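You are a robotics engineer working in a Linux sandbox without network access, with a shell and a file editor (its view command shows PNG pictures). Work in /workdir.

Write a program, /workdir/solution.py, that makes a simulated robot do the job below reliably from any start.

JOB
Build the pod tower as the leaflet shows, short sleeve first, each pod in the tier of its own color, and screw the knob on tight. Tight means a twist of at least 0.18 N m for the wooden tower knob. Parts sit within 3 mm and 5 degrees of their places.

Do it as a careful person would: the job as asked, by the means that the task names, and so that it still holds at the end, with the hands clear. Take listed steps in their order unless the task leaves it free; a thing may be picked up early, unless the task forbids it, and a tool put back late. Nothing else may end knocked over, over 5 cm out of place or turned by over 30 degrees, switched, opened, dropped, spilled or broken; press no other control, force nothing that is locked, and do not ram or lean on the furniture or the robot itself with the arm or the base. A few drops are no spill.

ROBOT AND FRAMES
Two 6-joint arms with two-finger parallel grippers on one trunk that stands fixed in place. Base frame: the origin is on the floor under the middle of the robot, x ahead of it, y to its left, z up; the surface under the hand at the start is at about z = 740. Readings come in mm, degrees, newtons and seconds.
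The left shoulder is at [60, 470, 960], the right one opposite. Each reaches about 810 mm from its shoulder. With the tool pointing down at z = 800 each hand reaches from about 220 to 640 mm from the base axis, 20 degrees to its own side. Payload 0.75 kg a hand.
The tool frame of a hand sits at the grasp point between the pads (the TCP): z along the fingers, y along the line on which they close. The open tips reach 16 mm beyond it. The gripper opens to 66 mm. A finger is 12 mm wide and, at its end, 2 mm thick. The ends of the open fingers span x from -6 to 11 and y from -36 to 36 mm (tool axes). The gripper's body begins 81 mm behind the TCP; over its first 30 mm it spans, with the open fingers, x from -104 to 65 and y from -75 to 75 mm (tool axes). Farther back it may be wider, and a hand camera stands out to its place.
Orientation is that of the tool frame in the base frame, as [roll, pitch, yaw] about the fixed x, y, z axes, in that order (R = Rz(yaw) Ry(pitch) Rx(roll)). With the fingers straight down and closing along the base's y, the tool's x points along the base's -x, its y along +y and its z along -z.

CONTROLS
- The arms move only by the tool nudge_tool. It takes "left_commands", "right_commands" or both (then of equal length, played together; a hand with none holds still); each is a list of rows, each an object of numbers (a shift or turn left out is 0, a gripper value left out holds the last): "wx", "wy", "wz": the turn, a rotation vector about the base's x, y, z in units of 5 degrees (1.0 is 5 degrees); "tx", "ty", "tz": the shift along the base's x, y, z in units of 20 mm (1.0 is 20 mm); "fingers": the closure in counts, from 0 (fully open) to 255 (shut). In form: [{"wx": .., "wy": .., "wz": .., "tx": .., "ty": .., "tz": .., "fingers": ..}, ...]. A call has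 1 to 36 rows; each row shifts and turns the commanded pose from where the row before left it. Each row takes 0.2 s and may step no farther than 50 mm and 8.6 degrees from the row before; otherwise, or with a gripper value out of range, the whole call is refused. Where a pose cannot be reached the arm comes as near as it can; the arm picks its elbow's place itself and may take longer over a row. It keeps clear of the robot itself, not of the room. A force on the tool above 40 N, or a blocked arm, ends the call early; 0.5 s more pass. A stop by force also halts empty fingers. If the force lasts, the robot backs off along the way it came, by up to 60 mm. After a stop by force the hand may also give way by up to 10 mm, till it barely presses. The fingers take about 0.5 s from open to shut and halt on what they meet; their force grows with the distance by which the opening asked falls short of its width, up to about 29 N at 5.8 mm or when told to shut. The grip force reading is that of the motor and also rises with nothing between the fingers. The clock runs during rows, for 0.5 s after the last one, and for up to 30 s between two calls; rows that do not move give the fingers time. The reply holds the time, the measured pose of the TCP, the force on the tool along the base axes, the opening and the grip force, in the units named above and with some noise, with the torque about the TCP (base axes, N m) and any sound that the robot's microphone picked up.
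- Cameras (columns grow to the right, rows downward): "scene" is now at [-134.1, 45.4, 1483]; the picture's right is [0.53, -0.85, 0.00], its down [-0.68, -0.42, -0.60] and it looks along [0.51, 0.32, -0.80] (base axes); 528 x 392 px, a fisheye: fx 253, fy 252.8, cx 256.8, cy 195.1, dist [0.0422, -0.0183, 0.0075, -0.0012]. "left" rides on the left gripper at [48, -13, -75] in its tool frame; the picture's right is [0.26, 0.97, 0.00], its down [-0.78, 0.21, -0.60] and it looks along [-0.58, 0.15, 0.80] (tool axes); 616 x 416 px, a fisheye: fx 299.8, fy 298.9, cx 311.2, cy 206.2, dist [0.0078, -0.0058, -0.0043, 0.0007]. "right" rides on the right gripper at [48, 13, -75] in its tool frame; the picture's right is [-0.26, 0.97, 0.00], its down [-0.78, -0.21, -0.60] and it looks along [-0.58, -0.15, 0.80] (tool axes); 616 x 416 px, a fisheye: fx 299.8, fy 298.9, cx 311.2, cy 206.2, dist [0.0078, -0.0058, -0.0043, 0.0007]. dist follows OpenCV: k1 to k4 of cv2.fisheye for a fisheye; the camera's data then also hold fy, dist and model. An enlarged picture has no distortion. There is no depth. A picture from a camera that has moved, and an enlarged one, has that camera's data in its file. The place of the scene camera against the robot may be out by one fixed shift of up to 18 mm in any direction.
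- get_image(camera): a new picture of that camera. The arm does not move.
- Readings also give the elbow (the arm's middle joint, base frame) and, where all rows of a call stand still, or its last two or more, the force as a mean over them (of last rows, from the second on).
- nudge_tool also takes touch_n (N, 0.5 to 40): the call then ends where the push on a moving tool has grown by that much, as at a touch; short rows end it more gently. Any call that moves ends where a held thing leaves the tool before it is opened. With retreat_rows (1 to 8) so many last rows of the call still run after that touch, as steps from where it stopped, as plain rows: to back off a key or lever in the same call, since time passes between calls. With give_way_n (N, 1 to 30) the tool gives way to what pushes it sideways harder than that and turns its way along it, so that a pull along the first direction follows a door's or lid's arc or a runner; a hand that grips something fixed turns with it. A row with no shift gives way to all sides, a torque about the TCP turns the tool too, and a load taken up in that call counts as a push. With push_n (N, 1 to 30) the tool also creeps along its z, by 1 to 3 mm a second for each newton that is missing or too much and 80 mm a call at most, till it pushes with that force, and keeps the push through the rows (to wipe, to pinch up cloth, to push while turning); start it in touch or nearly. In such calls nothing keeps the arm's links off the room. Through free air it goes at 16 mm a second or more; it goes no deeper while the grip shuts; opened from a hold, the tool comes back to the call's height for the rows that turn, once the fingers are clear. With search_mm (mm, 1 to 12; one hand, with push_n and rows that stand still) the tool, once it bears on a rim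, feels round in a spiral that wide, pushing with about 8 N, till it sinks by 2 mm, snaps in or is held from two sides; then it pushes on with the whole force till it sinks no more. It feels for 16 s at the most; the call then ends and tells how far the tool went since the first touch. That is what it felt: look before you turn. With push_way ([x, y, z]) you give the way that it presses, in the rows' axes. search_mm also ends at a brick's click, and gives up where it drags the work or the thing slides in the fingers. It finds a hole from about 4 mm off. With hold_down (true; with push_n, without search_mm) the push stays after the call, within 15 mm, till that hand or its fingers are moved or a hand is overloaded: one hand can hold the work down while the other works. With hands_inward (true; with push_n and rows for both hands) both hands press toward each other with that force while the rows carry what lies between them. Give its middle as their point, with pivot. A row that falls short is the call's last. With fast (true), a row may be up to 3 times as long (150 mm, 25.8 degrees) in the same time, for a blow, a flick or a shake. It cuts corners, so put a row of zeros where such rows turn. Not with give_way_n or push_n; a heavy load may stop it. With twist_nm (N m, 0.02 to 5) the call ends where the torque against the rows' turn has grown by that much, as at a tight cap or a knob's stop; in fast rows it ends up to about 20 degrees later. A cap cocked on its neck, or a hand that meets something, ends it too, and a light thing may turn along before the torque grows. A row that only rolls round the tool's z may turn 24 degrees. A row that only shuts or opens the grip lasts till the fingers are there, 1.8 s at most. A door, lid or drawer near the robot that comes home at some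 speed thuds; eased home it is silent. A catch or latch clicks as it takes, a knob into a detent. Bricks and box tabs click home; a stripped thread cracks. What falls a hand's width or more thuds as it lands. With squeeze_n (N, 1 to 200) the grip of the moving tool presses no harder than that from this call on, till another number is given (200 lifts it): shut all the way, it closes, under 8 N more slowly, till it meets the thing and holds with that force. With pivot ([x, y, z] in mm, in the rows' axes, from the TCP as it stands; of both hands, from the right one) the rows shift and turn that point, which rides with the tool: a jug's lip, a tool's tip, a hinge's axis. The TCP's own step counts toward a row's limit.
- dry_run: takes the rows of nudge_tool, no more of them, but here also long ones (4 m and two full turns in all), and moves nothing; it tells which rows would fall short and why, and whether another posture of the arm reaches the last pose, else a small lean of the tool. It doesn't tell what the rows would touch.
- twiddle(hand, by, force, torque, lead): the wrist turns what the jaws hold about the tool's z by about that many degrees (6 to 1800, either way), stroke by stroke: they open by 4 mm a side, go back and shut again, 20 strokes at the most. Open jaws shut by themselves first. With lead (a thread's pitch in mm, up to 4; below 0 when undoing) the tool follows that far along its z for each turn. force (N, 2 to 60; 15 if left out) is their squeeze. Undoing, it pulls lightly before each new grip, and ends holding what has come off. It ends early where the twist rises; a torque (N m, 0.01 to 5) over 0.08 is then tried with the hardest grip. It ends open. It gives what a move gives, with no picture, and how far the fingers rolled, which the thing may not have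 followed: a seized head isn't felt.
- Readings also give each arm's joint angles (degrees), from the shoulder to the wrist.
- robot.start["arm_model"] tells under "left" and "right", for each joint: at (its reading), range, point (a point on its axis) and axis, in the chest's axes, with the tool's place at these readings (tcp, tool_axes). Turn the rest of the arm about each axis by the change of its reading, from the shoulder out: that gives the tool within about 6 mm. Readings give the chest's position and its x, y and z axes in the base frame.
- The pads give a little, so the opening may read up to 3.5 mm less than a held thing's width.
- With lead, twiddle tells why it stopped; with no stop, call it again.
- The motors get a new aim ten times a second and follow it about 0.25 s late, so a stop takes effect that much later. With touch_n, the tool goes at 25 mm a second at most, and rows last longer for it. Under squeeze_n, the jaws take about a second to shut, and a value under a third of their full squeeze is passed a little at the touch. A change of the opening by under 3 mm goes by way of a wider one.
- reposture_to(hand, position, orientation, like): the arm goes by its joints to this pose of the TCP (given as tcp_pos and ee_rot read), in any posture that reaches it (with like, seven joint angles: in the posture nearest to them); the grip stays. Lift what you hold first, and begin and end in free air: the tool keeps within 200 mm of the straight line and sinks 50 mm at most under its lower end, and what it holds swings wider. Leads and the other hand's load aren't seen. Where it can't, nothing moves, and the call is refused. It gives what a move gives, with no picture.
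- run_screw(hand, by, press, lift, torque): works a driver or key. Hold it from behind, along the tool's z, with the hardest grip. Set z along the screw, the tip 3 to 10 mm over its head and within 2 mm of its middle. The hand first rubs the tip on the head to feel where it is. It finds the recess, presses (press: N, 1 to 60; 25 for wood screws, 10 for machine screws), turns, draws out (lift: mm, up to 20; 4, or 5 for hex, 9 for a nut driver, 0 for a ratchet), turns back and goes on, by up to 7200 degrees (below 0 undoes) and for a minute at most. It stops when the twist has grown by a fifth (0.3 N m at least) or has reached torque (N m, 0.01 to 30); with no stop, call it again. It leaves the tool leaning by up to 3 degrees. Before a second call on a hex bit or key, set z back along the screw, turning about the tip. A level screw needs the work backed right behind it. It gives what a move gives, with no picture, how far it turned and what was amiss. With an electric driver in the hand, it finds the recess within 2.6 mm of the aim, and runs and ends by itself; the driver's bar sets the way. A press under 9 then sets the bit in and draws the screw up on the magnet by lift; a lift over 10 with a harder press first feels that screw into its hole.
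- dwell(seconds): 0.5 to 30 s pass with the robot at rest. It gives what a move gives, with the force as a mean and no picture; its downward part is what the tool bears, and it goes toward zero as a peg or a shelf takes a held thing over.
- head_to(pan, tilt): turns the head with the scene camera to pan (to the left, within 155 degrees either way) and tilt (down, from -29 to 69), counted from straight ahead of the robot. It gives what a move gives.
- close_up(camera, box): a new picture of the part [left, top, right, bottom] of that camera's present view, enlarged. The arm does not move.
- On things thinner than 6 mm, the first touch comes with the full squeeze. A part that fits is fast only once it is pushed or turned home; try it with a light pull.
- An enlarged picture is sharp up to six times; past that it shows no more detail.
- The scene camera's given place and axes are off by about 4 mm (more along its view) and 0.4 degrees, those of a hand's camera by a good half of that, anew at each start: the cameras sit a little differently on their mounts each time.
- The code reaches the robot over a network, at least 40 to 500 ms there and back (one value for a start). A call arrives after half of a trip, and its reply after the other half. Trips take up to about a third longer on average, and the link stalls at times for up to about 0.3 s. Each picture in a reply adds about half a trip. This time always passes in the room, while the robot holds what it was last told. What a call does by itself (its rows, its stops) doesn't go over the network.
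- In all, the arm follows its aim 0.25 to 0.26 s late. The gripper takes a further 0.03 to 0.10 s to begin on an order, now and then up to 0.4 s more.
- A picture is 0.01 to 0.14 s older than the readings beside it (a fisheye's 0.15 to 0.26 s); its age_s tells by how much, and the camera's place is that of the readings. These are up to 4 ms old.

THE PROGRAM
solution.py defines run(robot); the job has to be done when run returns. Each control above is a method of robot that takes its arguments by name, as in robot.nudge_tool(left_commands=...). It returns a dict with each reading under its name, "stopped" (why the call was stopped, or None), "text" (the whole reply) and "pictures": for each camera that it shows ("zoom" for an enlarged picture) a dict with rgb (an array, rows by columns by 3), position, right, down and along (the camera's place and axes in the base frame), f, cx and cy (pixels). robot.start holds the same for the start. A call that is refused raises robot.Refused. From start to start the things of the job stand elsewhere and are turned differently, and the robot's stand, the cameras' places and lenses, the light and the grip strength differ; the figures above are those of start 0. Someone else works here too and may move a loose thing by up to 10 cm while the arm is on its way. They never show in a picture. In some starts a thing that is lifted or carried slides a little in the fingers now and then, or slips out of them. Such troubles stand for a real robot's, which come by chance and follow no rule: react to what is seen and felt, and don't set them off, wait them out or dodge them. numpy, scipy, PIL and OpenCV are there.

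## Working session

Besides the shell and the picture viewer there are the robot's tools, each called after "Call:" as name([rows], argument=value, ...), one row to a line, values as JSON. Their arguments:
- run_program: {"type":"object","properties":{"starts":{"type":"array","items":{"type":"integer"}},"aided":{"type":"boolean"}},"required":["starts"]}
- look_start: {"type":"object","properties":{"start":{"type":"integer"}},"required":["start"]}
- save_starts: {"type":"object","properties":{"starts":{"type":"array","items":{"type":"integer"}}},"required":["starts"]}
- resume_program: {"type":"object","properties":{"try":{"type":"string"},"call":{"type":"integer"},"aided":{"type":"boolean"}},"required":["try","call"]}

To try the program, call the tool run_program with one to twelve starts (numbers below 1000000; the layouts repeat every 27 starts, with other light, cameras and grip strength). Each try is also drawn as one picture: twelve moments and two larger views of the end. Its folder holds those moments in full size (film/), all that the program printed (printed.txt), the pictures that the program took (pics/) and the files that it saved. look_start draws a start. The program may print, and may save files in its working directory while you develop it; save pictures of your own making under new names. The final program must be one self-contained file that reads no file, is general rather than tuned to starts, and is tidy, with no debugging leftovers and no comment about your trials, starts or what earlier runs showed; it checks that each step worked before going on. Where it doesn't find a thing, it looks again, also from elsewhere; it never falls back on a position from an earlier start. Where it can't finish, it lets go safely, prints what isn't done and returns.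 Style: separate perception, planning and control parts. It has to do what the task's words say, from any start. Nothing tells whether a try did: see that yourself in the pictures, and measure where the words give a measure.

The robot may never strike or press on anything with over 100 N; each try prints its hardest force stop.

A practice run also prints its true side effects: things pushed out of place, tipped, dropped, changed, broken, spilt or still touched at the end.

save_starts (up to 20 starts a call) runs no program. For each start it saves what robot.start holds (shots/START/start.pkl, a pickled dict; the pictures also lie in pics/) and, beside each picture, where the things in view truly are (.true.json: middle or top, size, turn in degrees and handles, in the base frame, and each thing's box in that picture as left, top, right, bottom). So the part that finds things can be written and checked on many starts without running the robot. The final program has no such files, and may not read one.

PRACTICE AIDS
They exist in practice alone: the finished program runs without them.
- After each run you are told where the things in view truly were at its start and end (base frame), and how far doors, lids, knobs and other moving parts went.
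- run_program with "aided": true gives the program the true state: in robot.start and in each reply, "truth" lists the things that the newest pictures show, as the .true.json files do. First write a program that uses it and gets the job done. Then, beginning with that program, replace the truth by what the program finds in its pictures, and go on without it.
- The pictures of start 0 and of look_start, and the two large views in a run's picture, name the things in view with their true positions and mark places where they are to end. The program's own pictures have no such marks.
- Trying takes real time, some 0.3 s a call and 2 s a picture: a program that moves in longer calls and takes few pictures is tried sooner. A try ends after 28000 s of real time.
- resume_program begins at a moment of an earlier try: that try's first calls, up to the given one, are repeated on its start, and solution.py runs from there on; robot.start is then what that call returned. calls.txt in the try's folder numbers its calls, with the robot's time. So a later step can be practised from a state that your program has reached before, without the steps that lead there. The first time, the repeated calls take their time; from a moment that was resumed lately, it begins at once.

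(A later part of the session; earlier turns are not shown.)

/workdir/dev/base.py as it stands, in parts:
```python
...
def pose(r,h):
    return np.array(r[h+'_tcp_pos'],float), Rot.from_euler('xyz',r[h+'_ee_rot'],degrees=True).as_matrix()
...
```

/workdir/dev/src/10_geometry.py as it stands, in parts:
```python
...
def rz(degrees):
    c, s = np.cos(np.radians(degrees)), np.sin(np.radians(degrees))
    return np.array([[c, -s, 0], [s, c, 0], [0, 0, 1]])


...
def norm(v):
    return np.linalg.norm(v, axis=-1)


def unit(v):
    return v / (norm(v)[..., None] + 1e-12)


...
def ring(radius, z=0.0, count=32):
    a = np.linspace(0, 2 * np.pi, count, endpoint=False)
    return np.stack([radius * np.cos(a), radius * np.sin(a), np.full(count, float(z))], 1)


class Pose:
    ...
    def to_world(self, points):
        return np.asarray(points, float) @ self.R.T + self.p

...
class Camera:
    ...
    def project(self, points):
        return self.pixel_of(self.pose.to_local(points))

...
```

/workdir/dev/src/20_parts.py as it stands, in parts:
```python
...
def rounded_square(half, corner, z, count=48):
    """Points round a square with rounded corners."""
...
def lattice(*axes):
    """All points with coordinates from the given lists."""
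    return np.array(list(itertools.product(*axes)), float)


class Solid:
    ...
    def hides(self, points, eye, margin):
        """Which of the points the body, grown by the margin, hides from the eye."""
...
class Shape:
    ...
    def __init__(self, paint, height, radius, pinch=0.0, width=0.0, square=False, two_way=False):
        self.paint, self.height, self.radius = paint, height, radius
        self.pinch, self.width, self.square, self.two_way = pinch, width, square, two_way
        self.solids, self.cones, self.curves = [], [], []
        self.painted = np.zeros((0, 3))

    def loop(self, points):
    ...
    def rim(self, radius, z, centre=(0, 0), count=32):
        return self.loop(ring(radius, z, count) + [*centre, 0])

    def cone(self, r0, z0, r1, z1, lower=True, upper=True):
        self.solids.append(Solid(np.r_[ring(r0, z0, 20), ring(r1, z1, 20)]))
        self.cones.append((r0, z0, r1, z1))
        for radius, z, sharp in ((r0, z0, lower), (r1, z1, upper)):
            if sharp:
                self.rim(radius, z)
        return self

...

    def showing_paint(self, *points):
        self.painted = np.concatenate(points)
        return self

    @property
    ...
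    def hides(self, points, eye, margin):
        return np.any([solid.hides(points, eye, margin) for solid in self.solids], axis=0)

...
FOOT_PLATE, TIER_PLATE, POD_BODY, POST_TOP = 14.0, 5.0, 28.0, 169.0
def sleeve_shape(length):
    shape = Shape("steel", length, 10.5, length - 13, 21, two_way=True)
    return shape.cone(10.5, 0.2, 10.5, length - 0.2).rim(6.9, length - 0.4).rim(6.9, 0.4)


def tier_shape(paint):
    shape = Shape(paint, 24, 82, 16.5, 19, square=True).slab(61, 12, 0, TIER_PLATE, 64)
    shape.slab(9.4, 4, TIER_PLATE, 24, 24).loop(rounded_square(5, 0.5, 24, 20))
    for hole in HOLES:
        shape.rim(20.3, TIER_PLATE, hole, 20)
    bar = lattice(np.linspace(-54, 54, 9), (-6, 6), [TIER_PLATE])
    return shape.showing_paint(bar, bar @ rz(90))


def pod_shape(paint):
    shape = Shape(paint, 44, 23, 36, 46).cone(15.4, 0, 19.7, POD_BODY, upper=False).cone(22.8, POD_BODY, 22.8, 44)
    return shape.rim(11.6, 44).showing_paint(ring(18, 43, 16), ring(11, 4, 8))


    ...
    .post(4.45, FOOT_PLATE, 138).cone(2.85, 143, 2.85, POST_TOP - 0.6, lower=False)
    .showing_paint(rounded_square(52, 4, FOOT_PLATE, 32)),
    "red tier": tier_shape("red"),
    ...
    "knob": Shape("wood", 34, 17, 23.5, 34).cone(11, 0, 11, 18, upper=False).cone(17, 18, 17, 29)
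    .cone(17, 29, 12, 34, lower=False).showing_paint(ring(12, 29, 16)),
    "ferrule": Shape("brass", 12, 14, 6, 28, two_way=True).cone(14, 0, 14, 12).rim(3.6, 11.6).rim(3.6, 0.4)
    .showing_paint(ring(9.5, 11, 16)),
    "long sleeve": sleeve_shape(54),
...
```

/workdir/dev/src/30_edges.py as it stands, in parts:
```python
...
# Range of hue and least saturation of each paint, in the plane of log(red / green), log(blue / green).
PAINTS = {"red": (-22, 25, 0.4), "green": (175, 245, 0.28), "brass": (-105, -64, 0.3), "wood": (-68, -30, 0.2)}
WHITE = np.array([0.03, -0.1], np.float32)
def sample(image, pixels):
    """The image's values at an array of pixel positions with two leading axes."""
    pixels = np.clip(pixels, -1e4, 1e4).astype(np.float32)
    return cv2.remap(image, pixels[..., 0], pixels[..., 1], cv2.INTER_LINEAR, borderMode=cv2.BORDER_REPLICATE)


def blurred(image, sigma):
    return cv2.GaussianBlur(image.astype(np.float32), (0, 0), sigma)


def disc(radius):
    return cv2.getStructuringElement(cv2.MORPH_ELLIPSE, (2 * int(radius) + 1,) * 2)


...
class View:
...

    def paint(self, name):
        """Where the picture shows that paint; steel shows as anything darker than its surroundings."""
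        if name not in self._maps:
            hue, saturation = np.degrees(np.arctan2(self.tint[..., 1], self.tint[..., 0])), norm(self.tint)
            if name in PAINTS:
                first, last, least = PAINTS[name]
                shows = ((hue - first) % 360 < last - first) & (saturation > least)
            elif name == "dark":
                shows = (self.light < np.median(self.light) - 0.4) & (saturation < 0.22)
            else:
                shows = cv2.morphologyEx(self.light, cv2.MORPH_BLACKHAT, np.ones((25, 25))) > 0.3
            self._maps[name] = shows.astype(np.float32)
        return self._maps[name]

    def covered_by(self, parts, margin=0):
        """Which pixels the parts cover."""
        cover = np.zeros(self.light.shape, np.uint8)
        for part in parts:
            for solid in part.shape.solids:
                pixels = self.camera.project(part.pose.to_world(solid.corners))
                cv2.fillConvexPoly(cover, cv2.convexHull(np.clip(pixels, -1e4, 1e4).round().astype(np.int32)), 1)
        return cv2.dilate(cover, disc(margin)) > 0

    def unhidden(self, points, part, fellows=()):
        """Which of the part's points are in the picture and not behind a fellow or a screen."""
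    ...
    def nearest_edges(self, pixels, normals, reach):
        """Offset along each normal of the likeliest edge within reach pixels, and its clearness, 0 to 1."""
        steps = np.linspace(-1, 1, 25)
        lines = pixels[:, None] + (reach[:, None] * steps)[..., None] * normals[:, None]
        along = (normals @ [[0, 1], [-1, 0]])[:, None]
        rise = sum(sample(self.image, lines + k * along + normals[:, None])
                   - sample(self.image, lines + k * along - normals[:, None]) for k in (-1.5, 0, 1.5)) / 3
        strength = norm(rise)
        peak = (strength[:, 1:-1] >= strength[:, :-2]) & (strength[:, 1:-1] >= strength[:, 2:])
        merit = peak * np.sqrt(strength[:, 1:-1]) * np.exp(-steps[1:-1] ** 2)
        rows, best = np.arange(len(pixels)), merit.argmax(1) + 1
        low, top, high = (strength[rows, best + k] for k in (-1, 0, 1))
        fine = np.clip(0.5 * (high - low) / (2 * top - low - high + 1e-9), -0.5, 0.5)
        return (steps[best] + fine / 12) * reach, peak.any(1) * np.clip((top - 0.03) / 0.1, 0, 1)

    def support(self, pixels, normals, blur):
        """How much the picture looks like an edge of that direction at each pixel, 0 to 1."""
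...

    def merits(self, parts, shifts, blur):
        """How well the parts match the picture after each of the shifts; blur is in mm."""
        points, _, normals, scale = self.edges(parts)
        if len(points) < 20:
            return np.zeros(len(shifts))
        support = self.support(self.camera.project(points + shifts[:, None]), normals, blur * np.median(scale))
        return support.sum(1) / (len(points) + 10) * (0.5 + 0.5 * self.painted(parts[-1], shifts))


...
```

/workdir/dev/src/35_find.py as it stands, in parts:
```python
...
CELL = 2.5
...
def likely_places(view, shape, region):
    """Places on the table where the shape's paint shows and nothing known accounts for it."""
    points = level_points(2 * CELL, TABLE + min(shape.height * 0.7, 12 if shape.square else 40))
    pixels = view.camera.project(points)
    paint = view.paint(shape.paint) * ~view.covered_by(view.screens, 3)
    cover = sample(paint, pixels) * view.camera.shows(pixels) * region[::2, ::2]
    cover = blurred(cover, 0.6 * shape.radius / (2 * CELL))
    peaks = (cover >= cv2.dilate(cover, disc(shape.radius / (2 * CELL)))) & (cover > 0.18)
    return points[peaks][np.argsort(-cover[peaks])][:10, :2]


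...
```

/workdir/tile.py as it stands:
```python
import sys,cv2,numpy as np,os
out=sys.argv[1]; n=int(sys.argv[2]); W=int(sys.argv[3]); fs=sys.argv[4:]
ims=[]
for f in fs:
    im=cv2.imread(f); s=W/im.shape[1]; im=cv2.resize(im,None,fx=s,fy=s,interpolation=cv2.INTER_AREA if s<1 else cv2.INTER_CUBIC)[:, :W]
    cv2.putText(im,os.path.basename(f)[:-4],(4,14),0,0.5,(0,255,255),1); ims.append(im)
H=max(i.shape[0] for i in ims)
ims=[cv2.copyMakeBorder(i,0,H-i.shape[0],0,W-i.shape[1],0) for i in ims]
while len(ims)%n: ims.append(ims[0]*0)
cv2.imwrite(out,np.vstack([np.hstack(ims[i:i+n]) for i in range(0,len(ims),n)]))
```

View /workdir/m2.png

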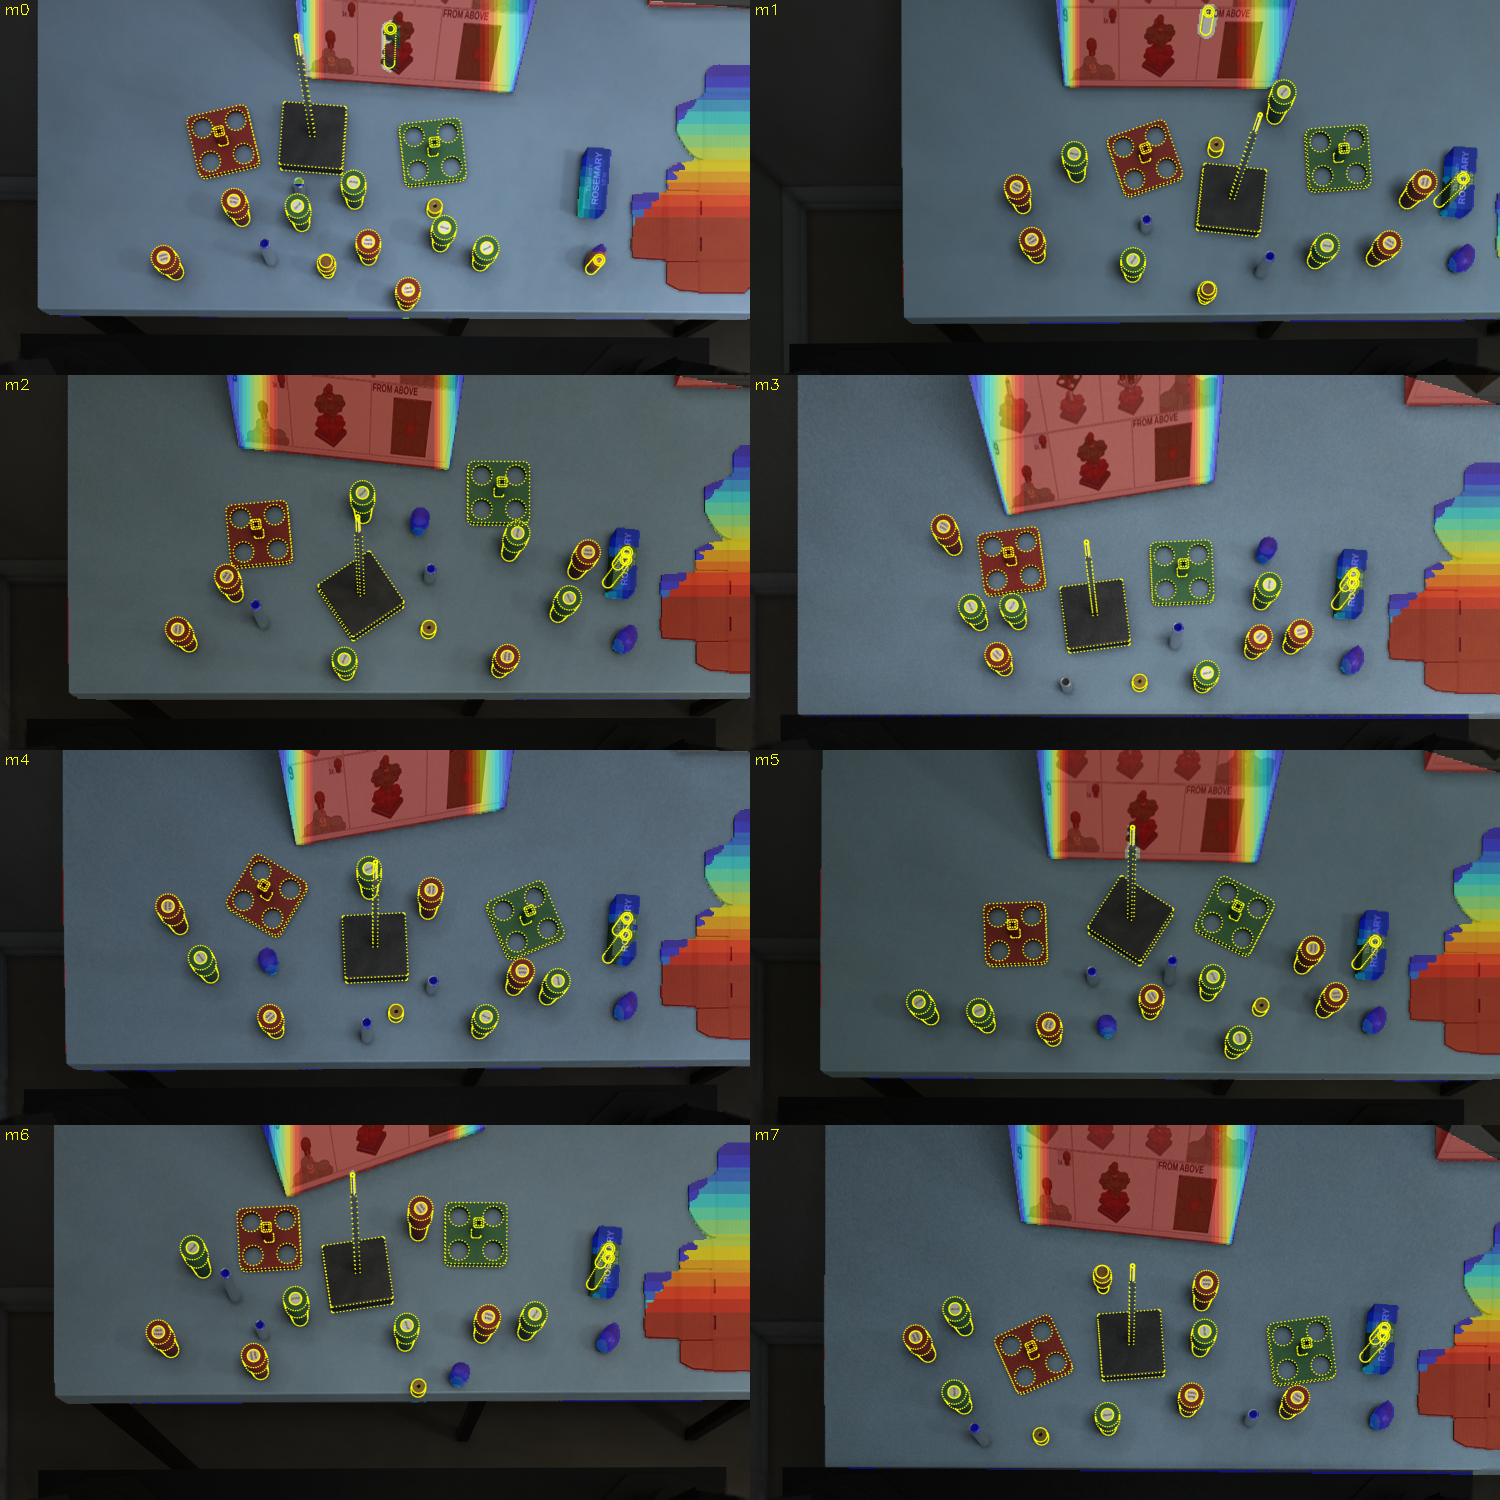

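```bash
cd /workdir; python - <<'E'
s=open('dev/src/20_parts.py').read()
s=s.replace("""        self.solids, self.cones, self.curves = [], [], []
        self.painted = np.zeros((0, 3))
""","""        self.solids, self.cones, self.curves, self.spots = [], [], [], {}
""")
s=s.replace("""    def showing_paint(self, *points):
        self.painted = np.concatenate(points)
        return self
""","""    def showing(self, paint, *points):
        \"\"\"Names points of the surface that bear the paint.\"\"\"
        self.spots[paint] = np.concatenate(points)
        return self
""")
s=s.replace("""    return shape.cone(10.5, 0.2, 10.5, length - 0.2).rim(6.9, length - 0.4).rim(6.9, 0.4)
""","""    shape.cone(10.5, 0.2, 10.5, length - 0.2).rim(6.9, length - 0.4).rim(6.9, 0.4)
    shape.showing("steel", ring(10.5, 6, 10), ring(10.5, length - 6, 10))
    return shape.showing("dark", ring(3, 0, 8), ring(3, length, 8))
""")
s=s.replace("""    bar = lattice(np.linspace(-54, 54, 9), (-6, 6), [TIER_PLATE])
    return shape.showing_paint(bar, bar @ rz(90))""","""    bar = lattice(np.linspace(-54, 54, 9), (-6, 6), [TIER_PLATE])
    return shape.showing(paint, bar, bar @ rz(90))""")
s=s.replace("""    return shape.rim(11.6, 44).showing_paint(ring(18, 43, 16), ring(11, 4, 8))""","""    shape.showing(paint, ring(17, 44, 12), ring(22.8, 36, 10), ring(17.6, 14, 10), ring(9, 0, 6))
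    return shape.rim(11.6, 44).showing("pale", ring(8.5, 44, 10))""")
s=s.replace('.showing_paint(rounded_square(52, 4, FOOT_PLATE, 32))','.showing("dark", rounded_square(52, 4, FOOT_PLATE, 32))')
s=s.replace('.showing_paint(ring(12, 29, 16))','.showing("wood", ring(8, 34, 10), ring(14.5, 31.5, 10), ring(14, 18, 10))')
s=s.replace('.showing_paint(ring(9.5, 11, 16))','.showing("brass", ring(9.5, 12, 12), ring(9.5, 0, 12))')
open('dev/src/20_parts.py','w').write(s)

s=open('dev/src/30_edges.py').read()
a=s.index("    def paint(self, name):"); b=s.index("    def covered_by")
s=s[:a]+'''    def paint(self, name):
        """Where the picture shows that paint."""
        if name not in self._maps:
            hue, saturation = np.degrees(np.arctan2(self.tint[..., 1], self.tint[..., 0])), norm(self.tint)
            light = self.light - np.percentile(self.light[::4, ::4], 60)
            first, last, least = PAINTS.get(name, (0, 0, 0))
            plain = {"dark": light < -0.35, "pale": (light > 0) & (saturation < 0.3),
                     "steel": (light < 0.25) & (saturation < 0.15), "speck": self._specks()}
            shows = ((hue - first) % 360 < last - first) & (saturation > least) | plain.get(name, False)
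            self._maps[name] = shows.astype(np.float32)
        return self._maps[name]

    def _specks(self):
        return cv2.morphologyEx(self.light, cv2.MORPH_BLACKHAT, np.ones((25, 25))) > 0.3

'''+s[b:]
s=s.replace('''PAINTS = {"red": (-22, 25, 0.4), "green": (175, 245, 0.28), "brass": (-105, -64, 0.3), "wood": (-68, -30, 0.2)}''','''PAINTS = {"red": (-22, 25, 0.4), "green": (175, 245, 0.28), "brass": (-105, -64, 0.3), "wood": (-68, -30, 0.2),
          "steel": (80, 175, 0.0)}''')
a=s.index("        return (steps[best] + fine / 12)"); b=s.index("    def merits(")
s=s[:a]+'''        offset = (steps[best] + fine / 12) * reach
        agreement, grain = self._grain((pixels + offset[:, None] * normals)[None], normals, 1.0)
        aligned = np.clip(4 * agreement[0] / (grain[0] + 1e-6) - 2, 0, 1)
        return offset, peak.any(1) * aligned * np.clip((top - 0.02) / 0.06, 0, 1)

    def _grain(self, pixels, normals, blur):
        """How strongly the picture is edged across each normal, and in whatever direction."""
        blur = max(round(blur * 2) / 2, 0.5)
        if blur not in self._maps:
            gx, gy = (cv2.Sobel(self.image, -1, 1 - k, k) / 4 for k in (0, 1))
            tensor = np.stack([(gx * gx - gy * gy).sum(2), 2 * (gx * gy).sum(2)], -1)
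            self._maps[blur] = blurred(tensor / np.sqrt(norm(tensor) + 1e-6)[..., None], blur) * (1 + blur / 2)
        doubled = np.stack([normals[..., 0] ** 2 - normals[..., 1] ** 2, 2 * normals[..., 0] * normals[..., 1]], -1)
        tensor = sample(self._maps[blur], pixels)
        return np.maximum((tensor * doubled).sum(-1), 0), norm(tensor)

    def painted(self, part, shifts=np.zeros((1, 3))):
        """The share of the part's paints that shows where it should, after each of the shifts."""
        share, eye = np.ones(len(shifts)), self.camera.pose.p
        for paint, spots in part.shape.spots.items():
            points = part.pose.to_world(spots)
            points = points[self.unhidden(points, part) & ~part.hides(points + 3 * unit(eye - points), eye, 0.5)]
            if len(points) > 3:
                share *= sample(self.paint(paint), self.camera.project(points + shifts[:, None])).mean(1)
        return share

'''+s[b:]
s=s.replace('''        support = self.support(self.camera.project(points + shifts[:, None]), normals, blur * np.median(scale))
        return support.sum(1) / (len(points) + 10) * (0.5 + 0.5 * self.painted(parts[-1], shifts))''','''        edged = self._grain(self.camera.project(points + shifts[:, None]), normals, blur * np.median(scale))[0]
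        return (edged / (edged + 0.12)).sum(1) / (len(points) + 10) * (0.4 + 0.6 * self.painted(parts[-1], shifts))''')
open('dev/src/30_edges.py','w').write(s)

s=open('dev/src/35_find.py').read()
s=s.replace('''    paint = view.paint(shape.paint) * ~view.covered_by(view.screens, 3)
''','''    paint = view.paint(shape.paint) * ~view.covered_by(view.screens, 3)
    if shape.paint == "steel":
        paint = paint * view.paint("speck")
''')
s=s.replace('''    cover = blurred(cover, 0.6 * shape.radius / (2 * CELL))
    peaks = (cover >= cv2.dilate(cover, disc(shape.radius / (2 * CELL)))) & (cover > 0.18)
    return points[peaks][np.argsort(-cover[peaks])][:10, :2]''','''    size = shape.radius / (2 * CELL)
    cover = blurred(cover, 0.6 * size) - blurred(cover, 1.8 * size)
    peaks = (cover >= cv2.dilate(cover, disc(size))) & (cover > 0.1)
    return points[peaks][np.argsort(-cover[peaks])][:14, :2]''')
open('dev/src/35_find.py','w').write(s)
E
sed -i 's/m>0.3))/m>0.35))/' dev/v5.py; python dev/v5.py 0 1 2 3 4 5 6 7 8 9; python tile.py m2.png 2 750 /tmp/m[0-7].png
```

```text
0 15 t 0.6 0.1 2.4 0.2 mean [ 9.4  13.26  0.03] res [1.14 1.11 0.17]
   ok f0.56 rt0.86 gt0.83 rp0.88 rp0.89 rp0.90 rp0.83 gp0.85 gp0.85 gp0.91 gp0.82 k0.77 f0.72 ss0.89 ls0.74 | rej ls0.73 ss0.69 ls0.86 ls0.85 ss0.89 ss0.39
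1 15 t 0.6 0.1 2.8 0.2 mean [  0.82 -10.37  -0.08] res [1.31 0.84 0.4 ]
   ok f0.75 rt0.87 gt0.88 rp0.88 rp0.91 rp0.88 rp0.93 gp0.88 gp0.90 gp0.90 gp0.93 k0.73 f0.79 ss0.82 ls0.81 | rej ls0.59 ls0.81 ss0.81
2 15 t 0.5 0.1 2.7 0.2 mean [-5.67  6.89 -0.08] res [ 66.15 320.28   0.44]
   ok f0.75 rt0.87 gt0.81 rp0.93 rp0.88 rp0.88 rp0.92 gp0.87 gp0.88 gp0.94 gp0.83 k0.82 f0.85 ls0.55 ss0.82 | rej k0.43 ss0.80 ls0.76 ls0.38 ls0.76
3 15 t 0.6 0.1 2.9 0.2 mean [ 1.79  3.48 -0.1 ] res [0.95 0.54 0.3 ]
   ok f0.74 rt0.85 gt0.84 rp0.86 rp0.95 rp0.91 rp0.92 gp0.93 gp0.90 gp0.87 gp0.88 k0.79 f0.93 ss0.80 ls0.84 | rej ls0.83 ss0.80 ls0.41 ls0.56 ss0.41
4 15 t 0.5 0.1 2.8 0.2 mean [8.25 8.22 0.07] res [0.8  1.15 0.43]
   ok f0.78 rt0.91 gt0.91 rp0.96 rp0.88 rp0.87 rp0.92 gp0.92 gp0.87 gp0.81 gp0.89 k0.81 f0.95 ss0.83 ls0.88 | rej f0.36 ls0.87 ss0.76 ls0.59 ls0.36 ls0.35 ls0.59 ss0.82 ss0.37 ls0.38
5 15 t 0.6 0.1 2.8 0.2 mean [-16.09   5.3   -0.2 ] res [1.46 0.88 0.26]
   ok f0.62 rt0.84 gt0.79 rp0.91 rp0.91 rp0.87 rp0.91 gp0.89 gp0.87 gp0.85 gp0.87 k0.78 f0.85 ss0.80 ls0.74 | rej k0.45 ls0.54 ss0.80 ls0.74
6 15 t 0.6 0.1 2.6 0.2 mean [ -7.31 -10.11  -0.14] res [2.14 0.82 0.57]
   ok f0.68 rt0.85 gt0.81 rp0.93 rp0.86 rp0.93 rp0.92 gp0.91 gp0.94 gp0.92 gp0.90 k0.81 f0.79 ss0.77 ls0.85 | rej ls0.63 ss0.81 ls0.40
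7 15 t 0.5 0.1 2.8 0.2 mean [-5.18 -3.12  0.07] res [ 23.81 443.35   0.28]
   ok f0.71 rt0.87 gt0.89 rp0.90 rp0.90 rp0.92 rp0.92 gp0.92 gp0.90 gp0.90 gp0.92 k0.83 f0.88 ls0.63 ss0.79 | rej k0.37 f0.67 ss0.77 ls0.75 ls0.62 ss0.77 ls0.73 ss0.79
8 15 t 0.5 0.1 2.6 0.2 mean [ 4.19 -2.78 -0.07] res [0.75 0.71 0.28]
   ok f0.65 rt0.89 gt0.80 rp0.88 rp0.95 rp0.93 rp0.93 gp0.92 gp0.91 gp0.85 gp0.86 k0.81 f0.91 ss0.74 ls0.75 | rej f0.35 k0.40 ls0.56 ss0.70 ls0.75
9 15 t 0.5 0.1 2.9 0.2 mean [10.09  0.03  0.28] res [0.58 1.37 0.43]
   ok f0.64 rt0.80 gt0.86 rp0.94 rp0.90 rp0.85 rp0.89 gp0.89 gp0.90 gp0.82 gp0.86 k0.78 f0.91 ls0.83 ss0.84 | rej f0.43 f0.38 k0.49 ss0.79 ls0.64 ss0.84 ls0.83 ss0.41 ls0.64 ls0.42
```

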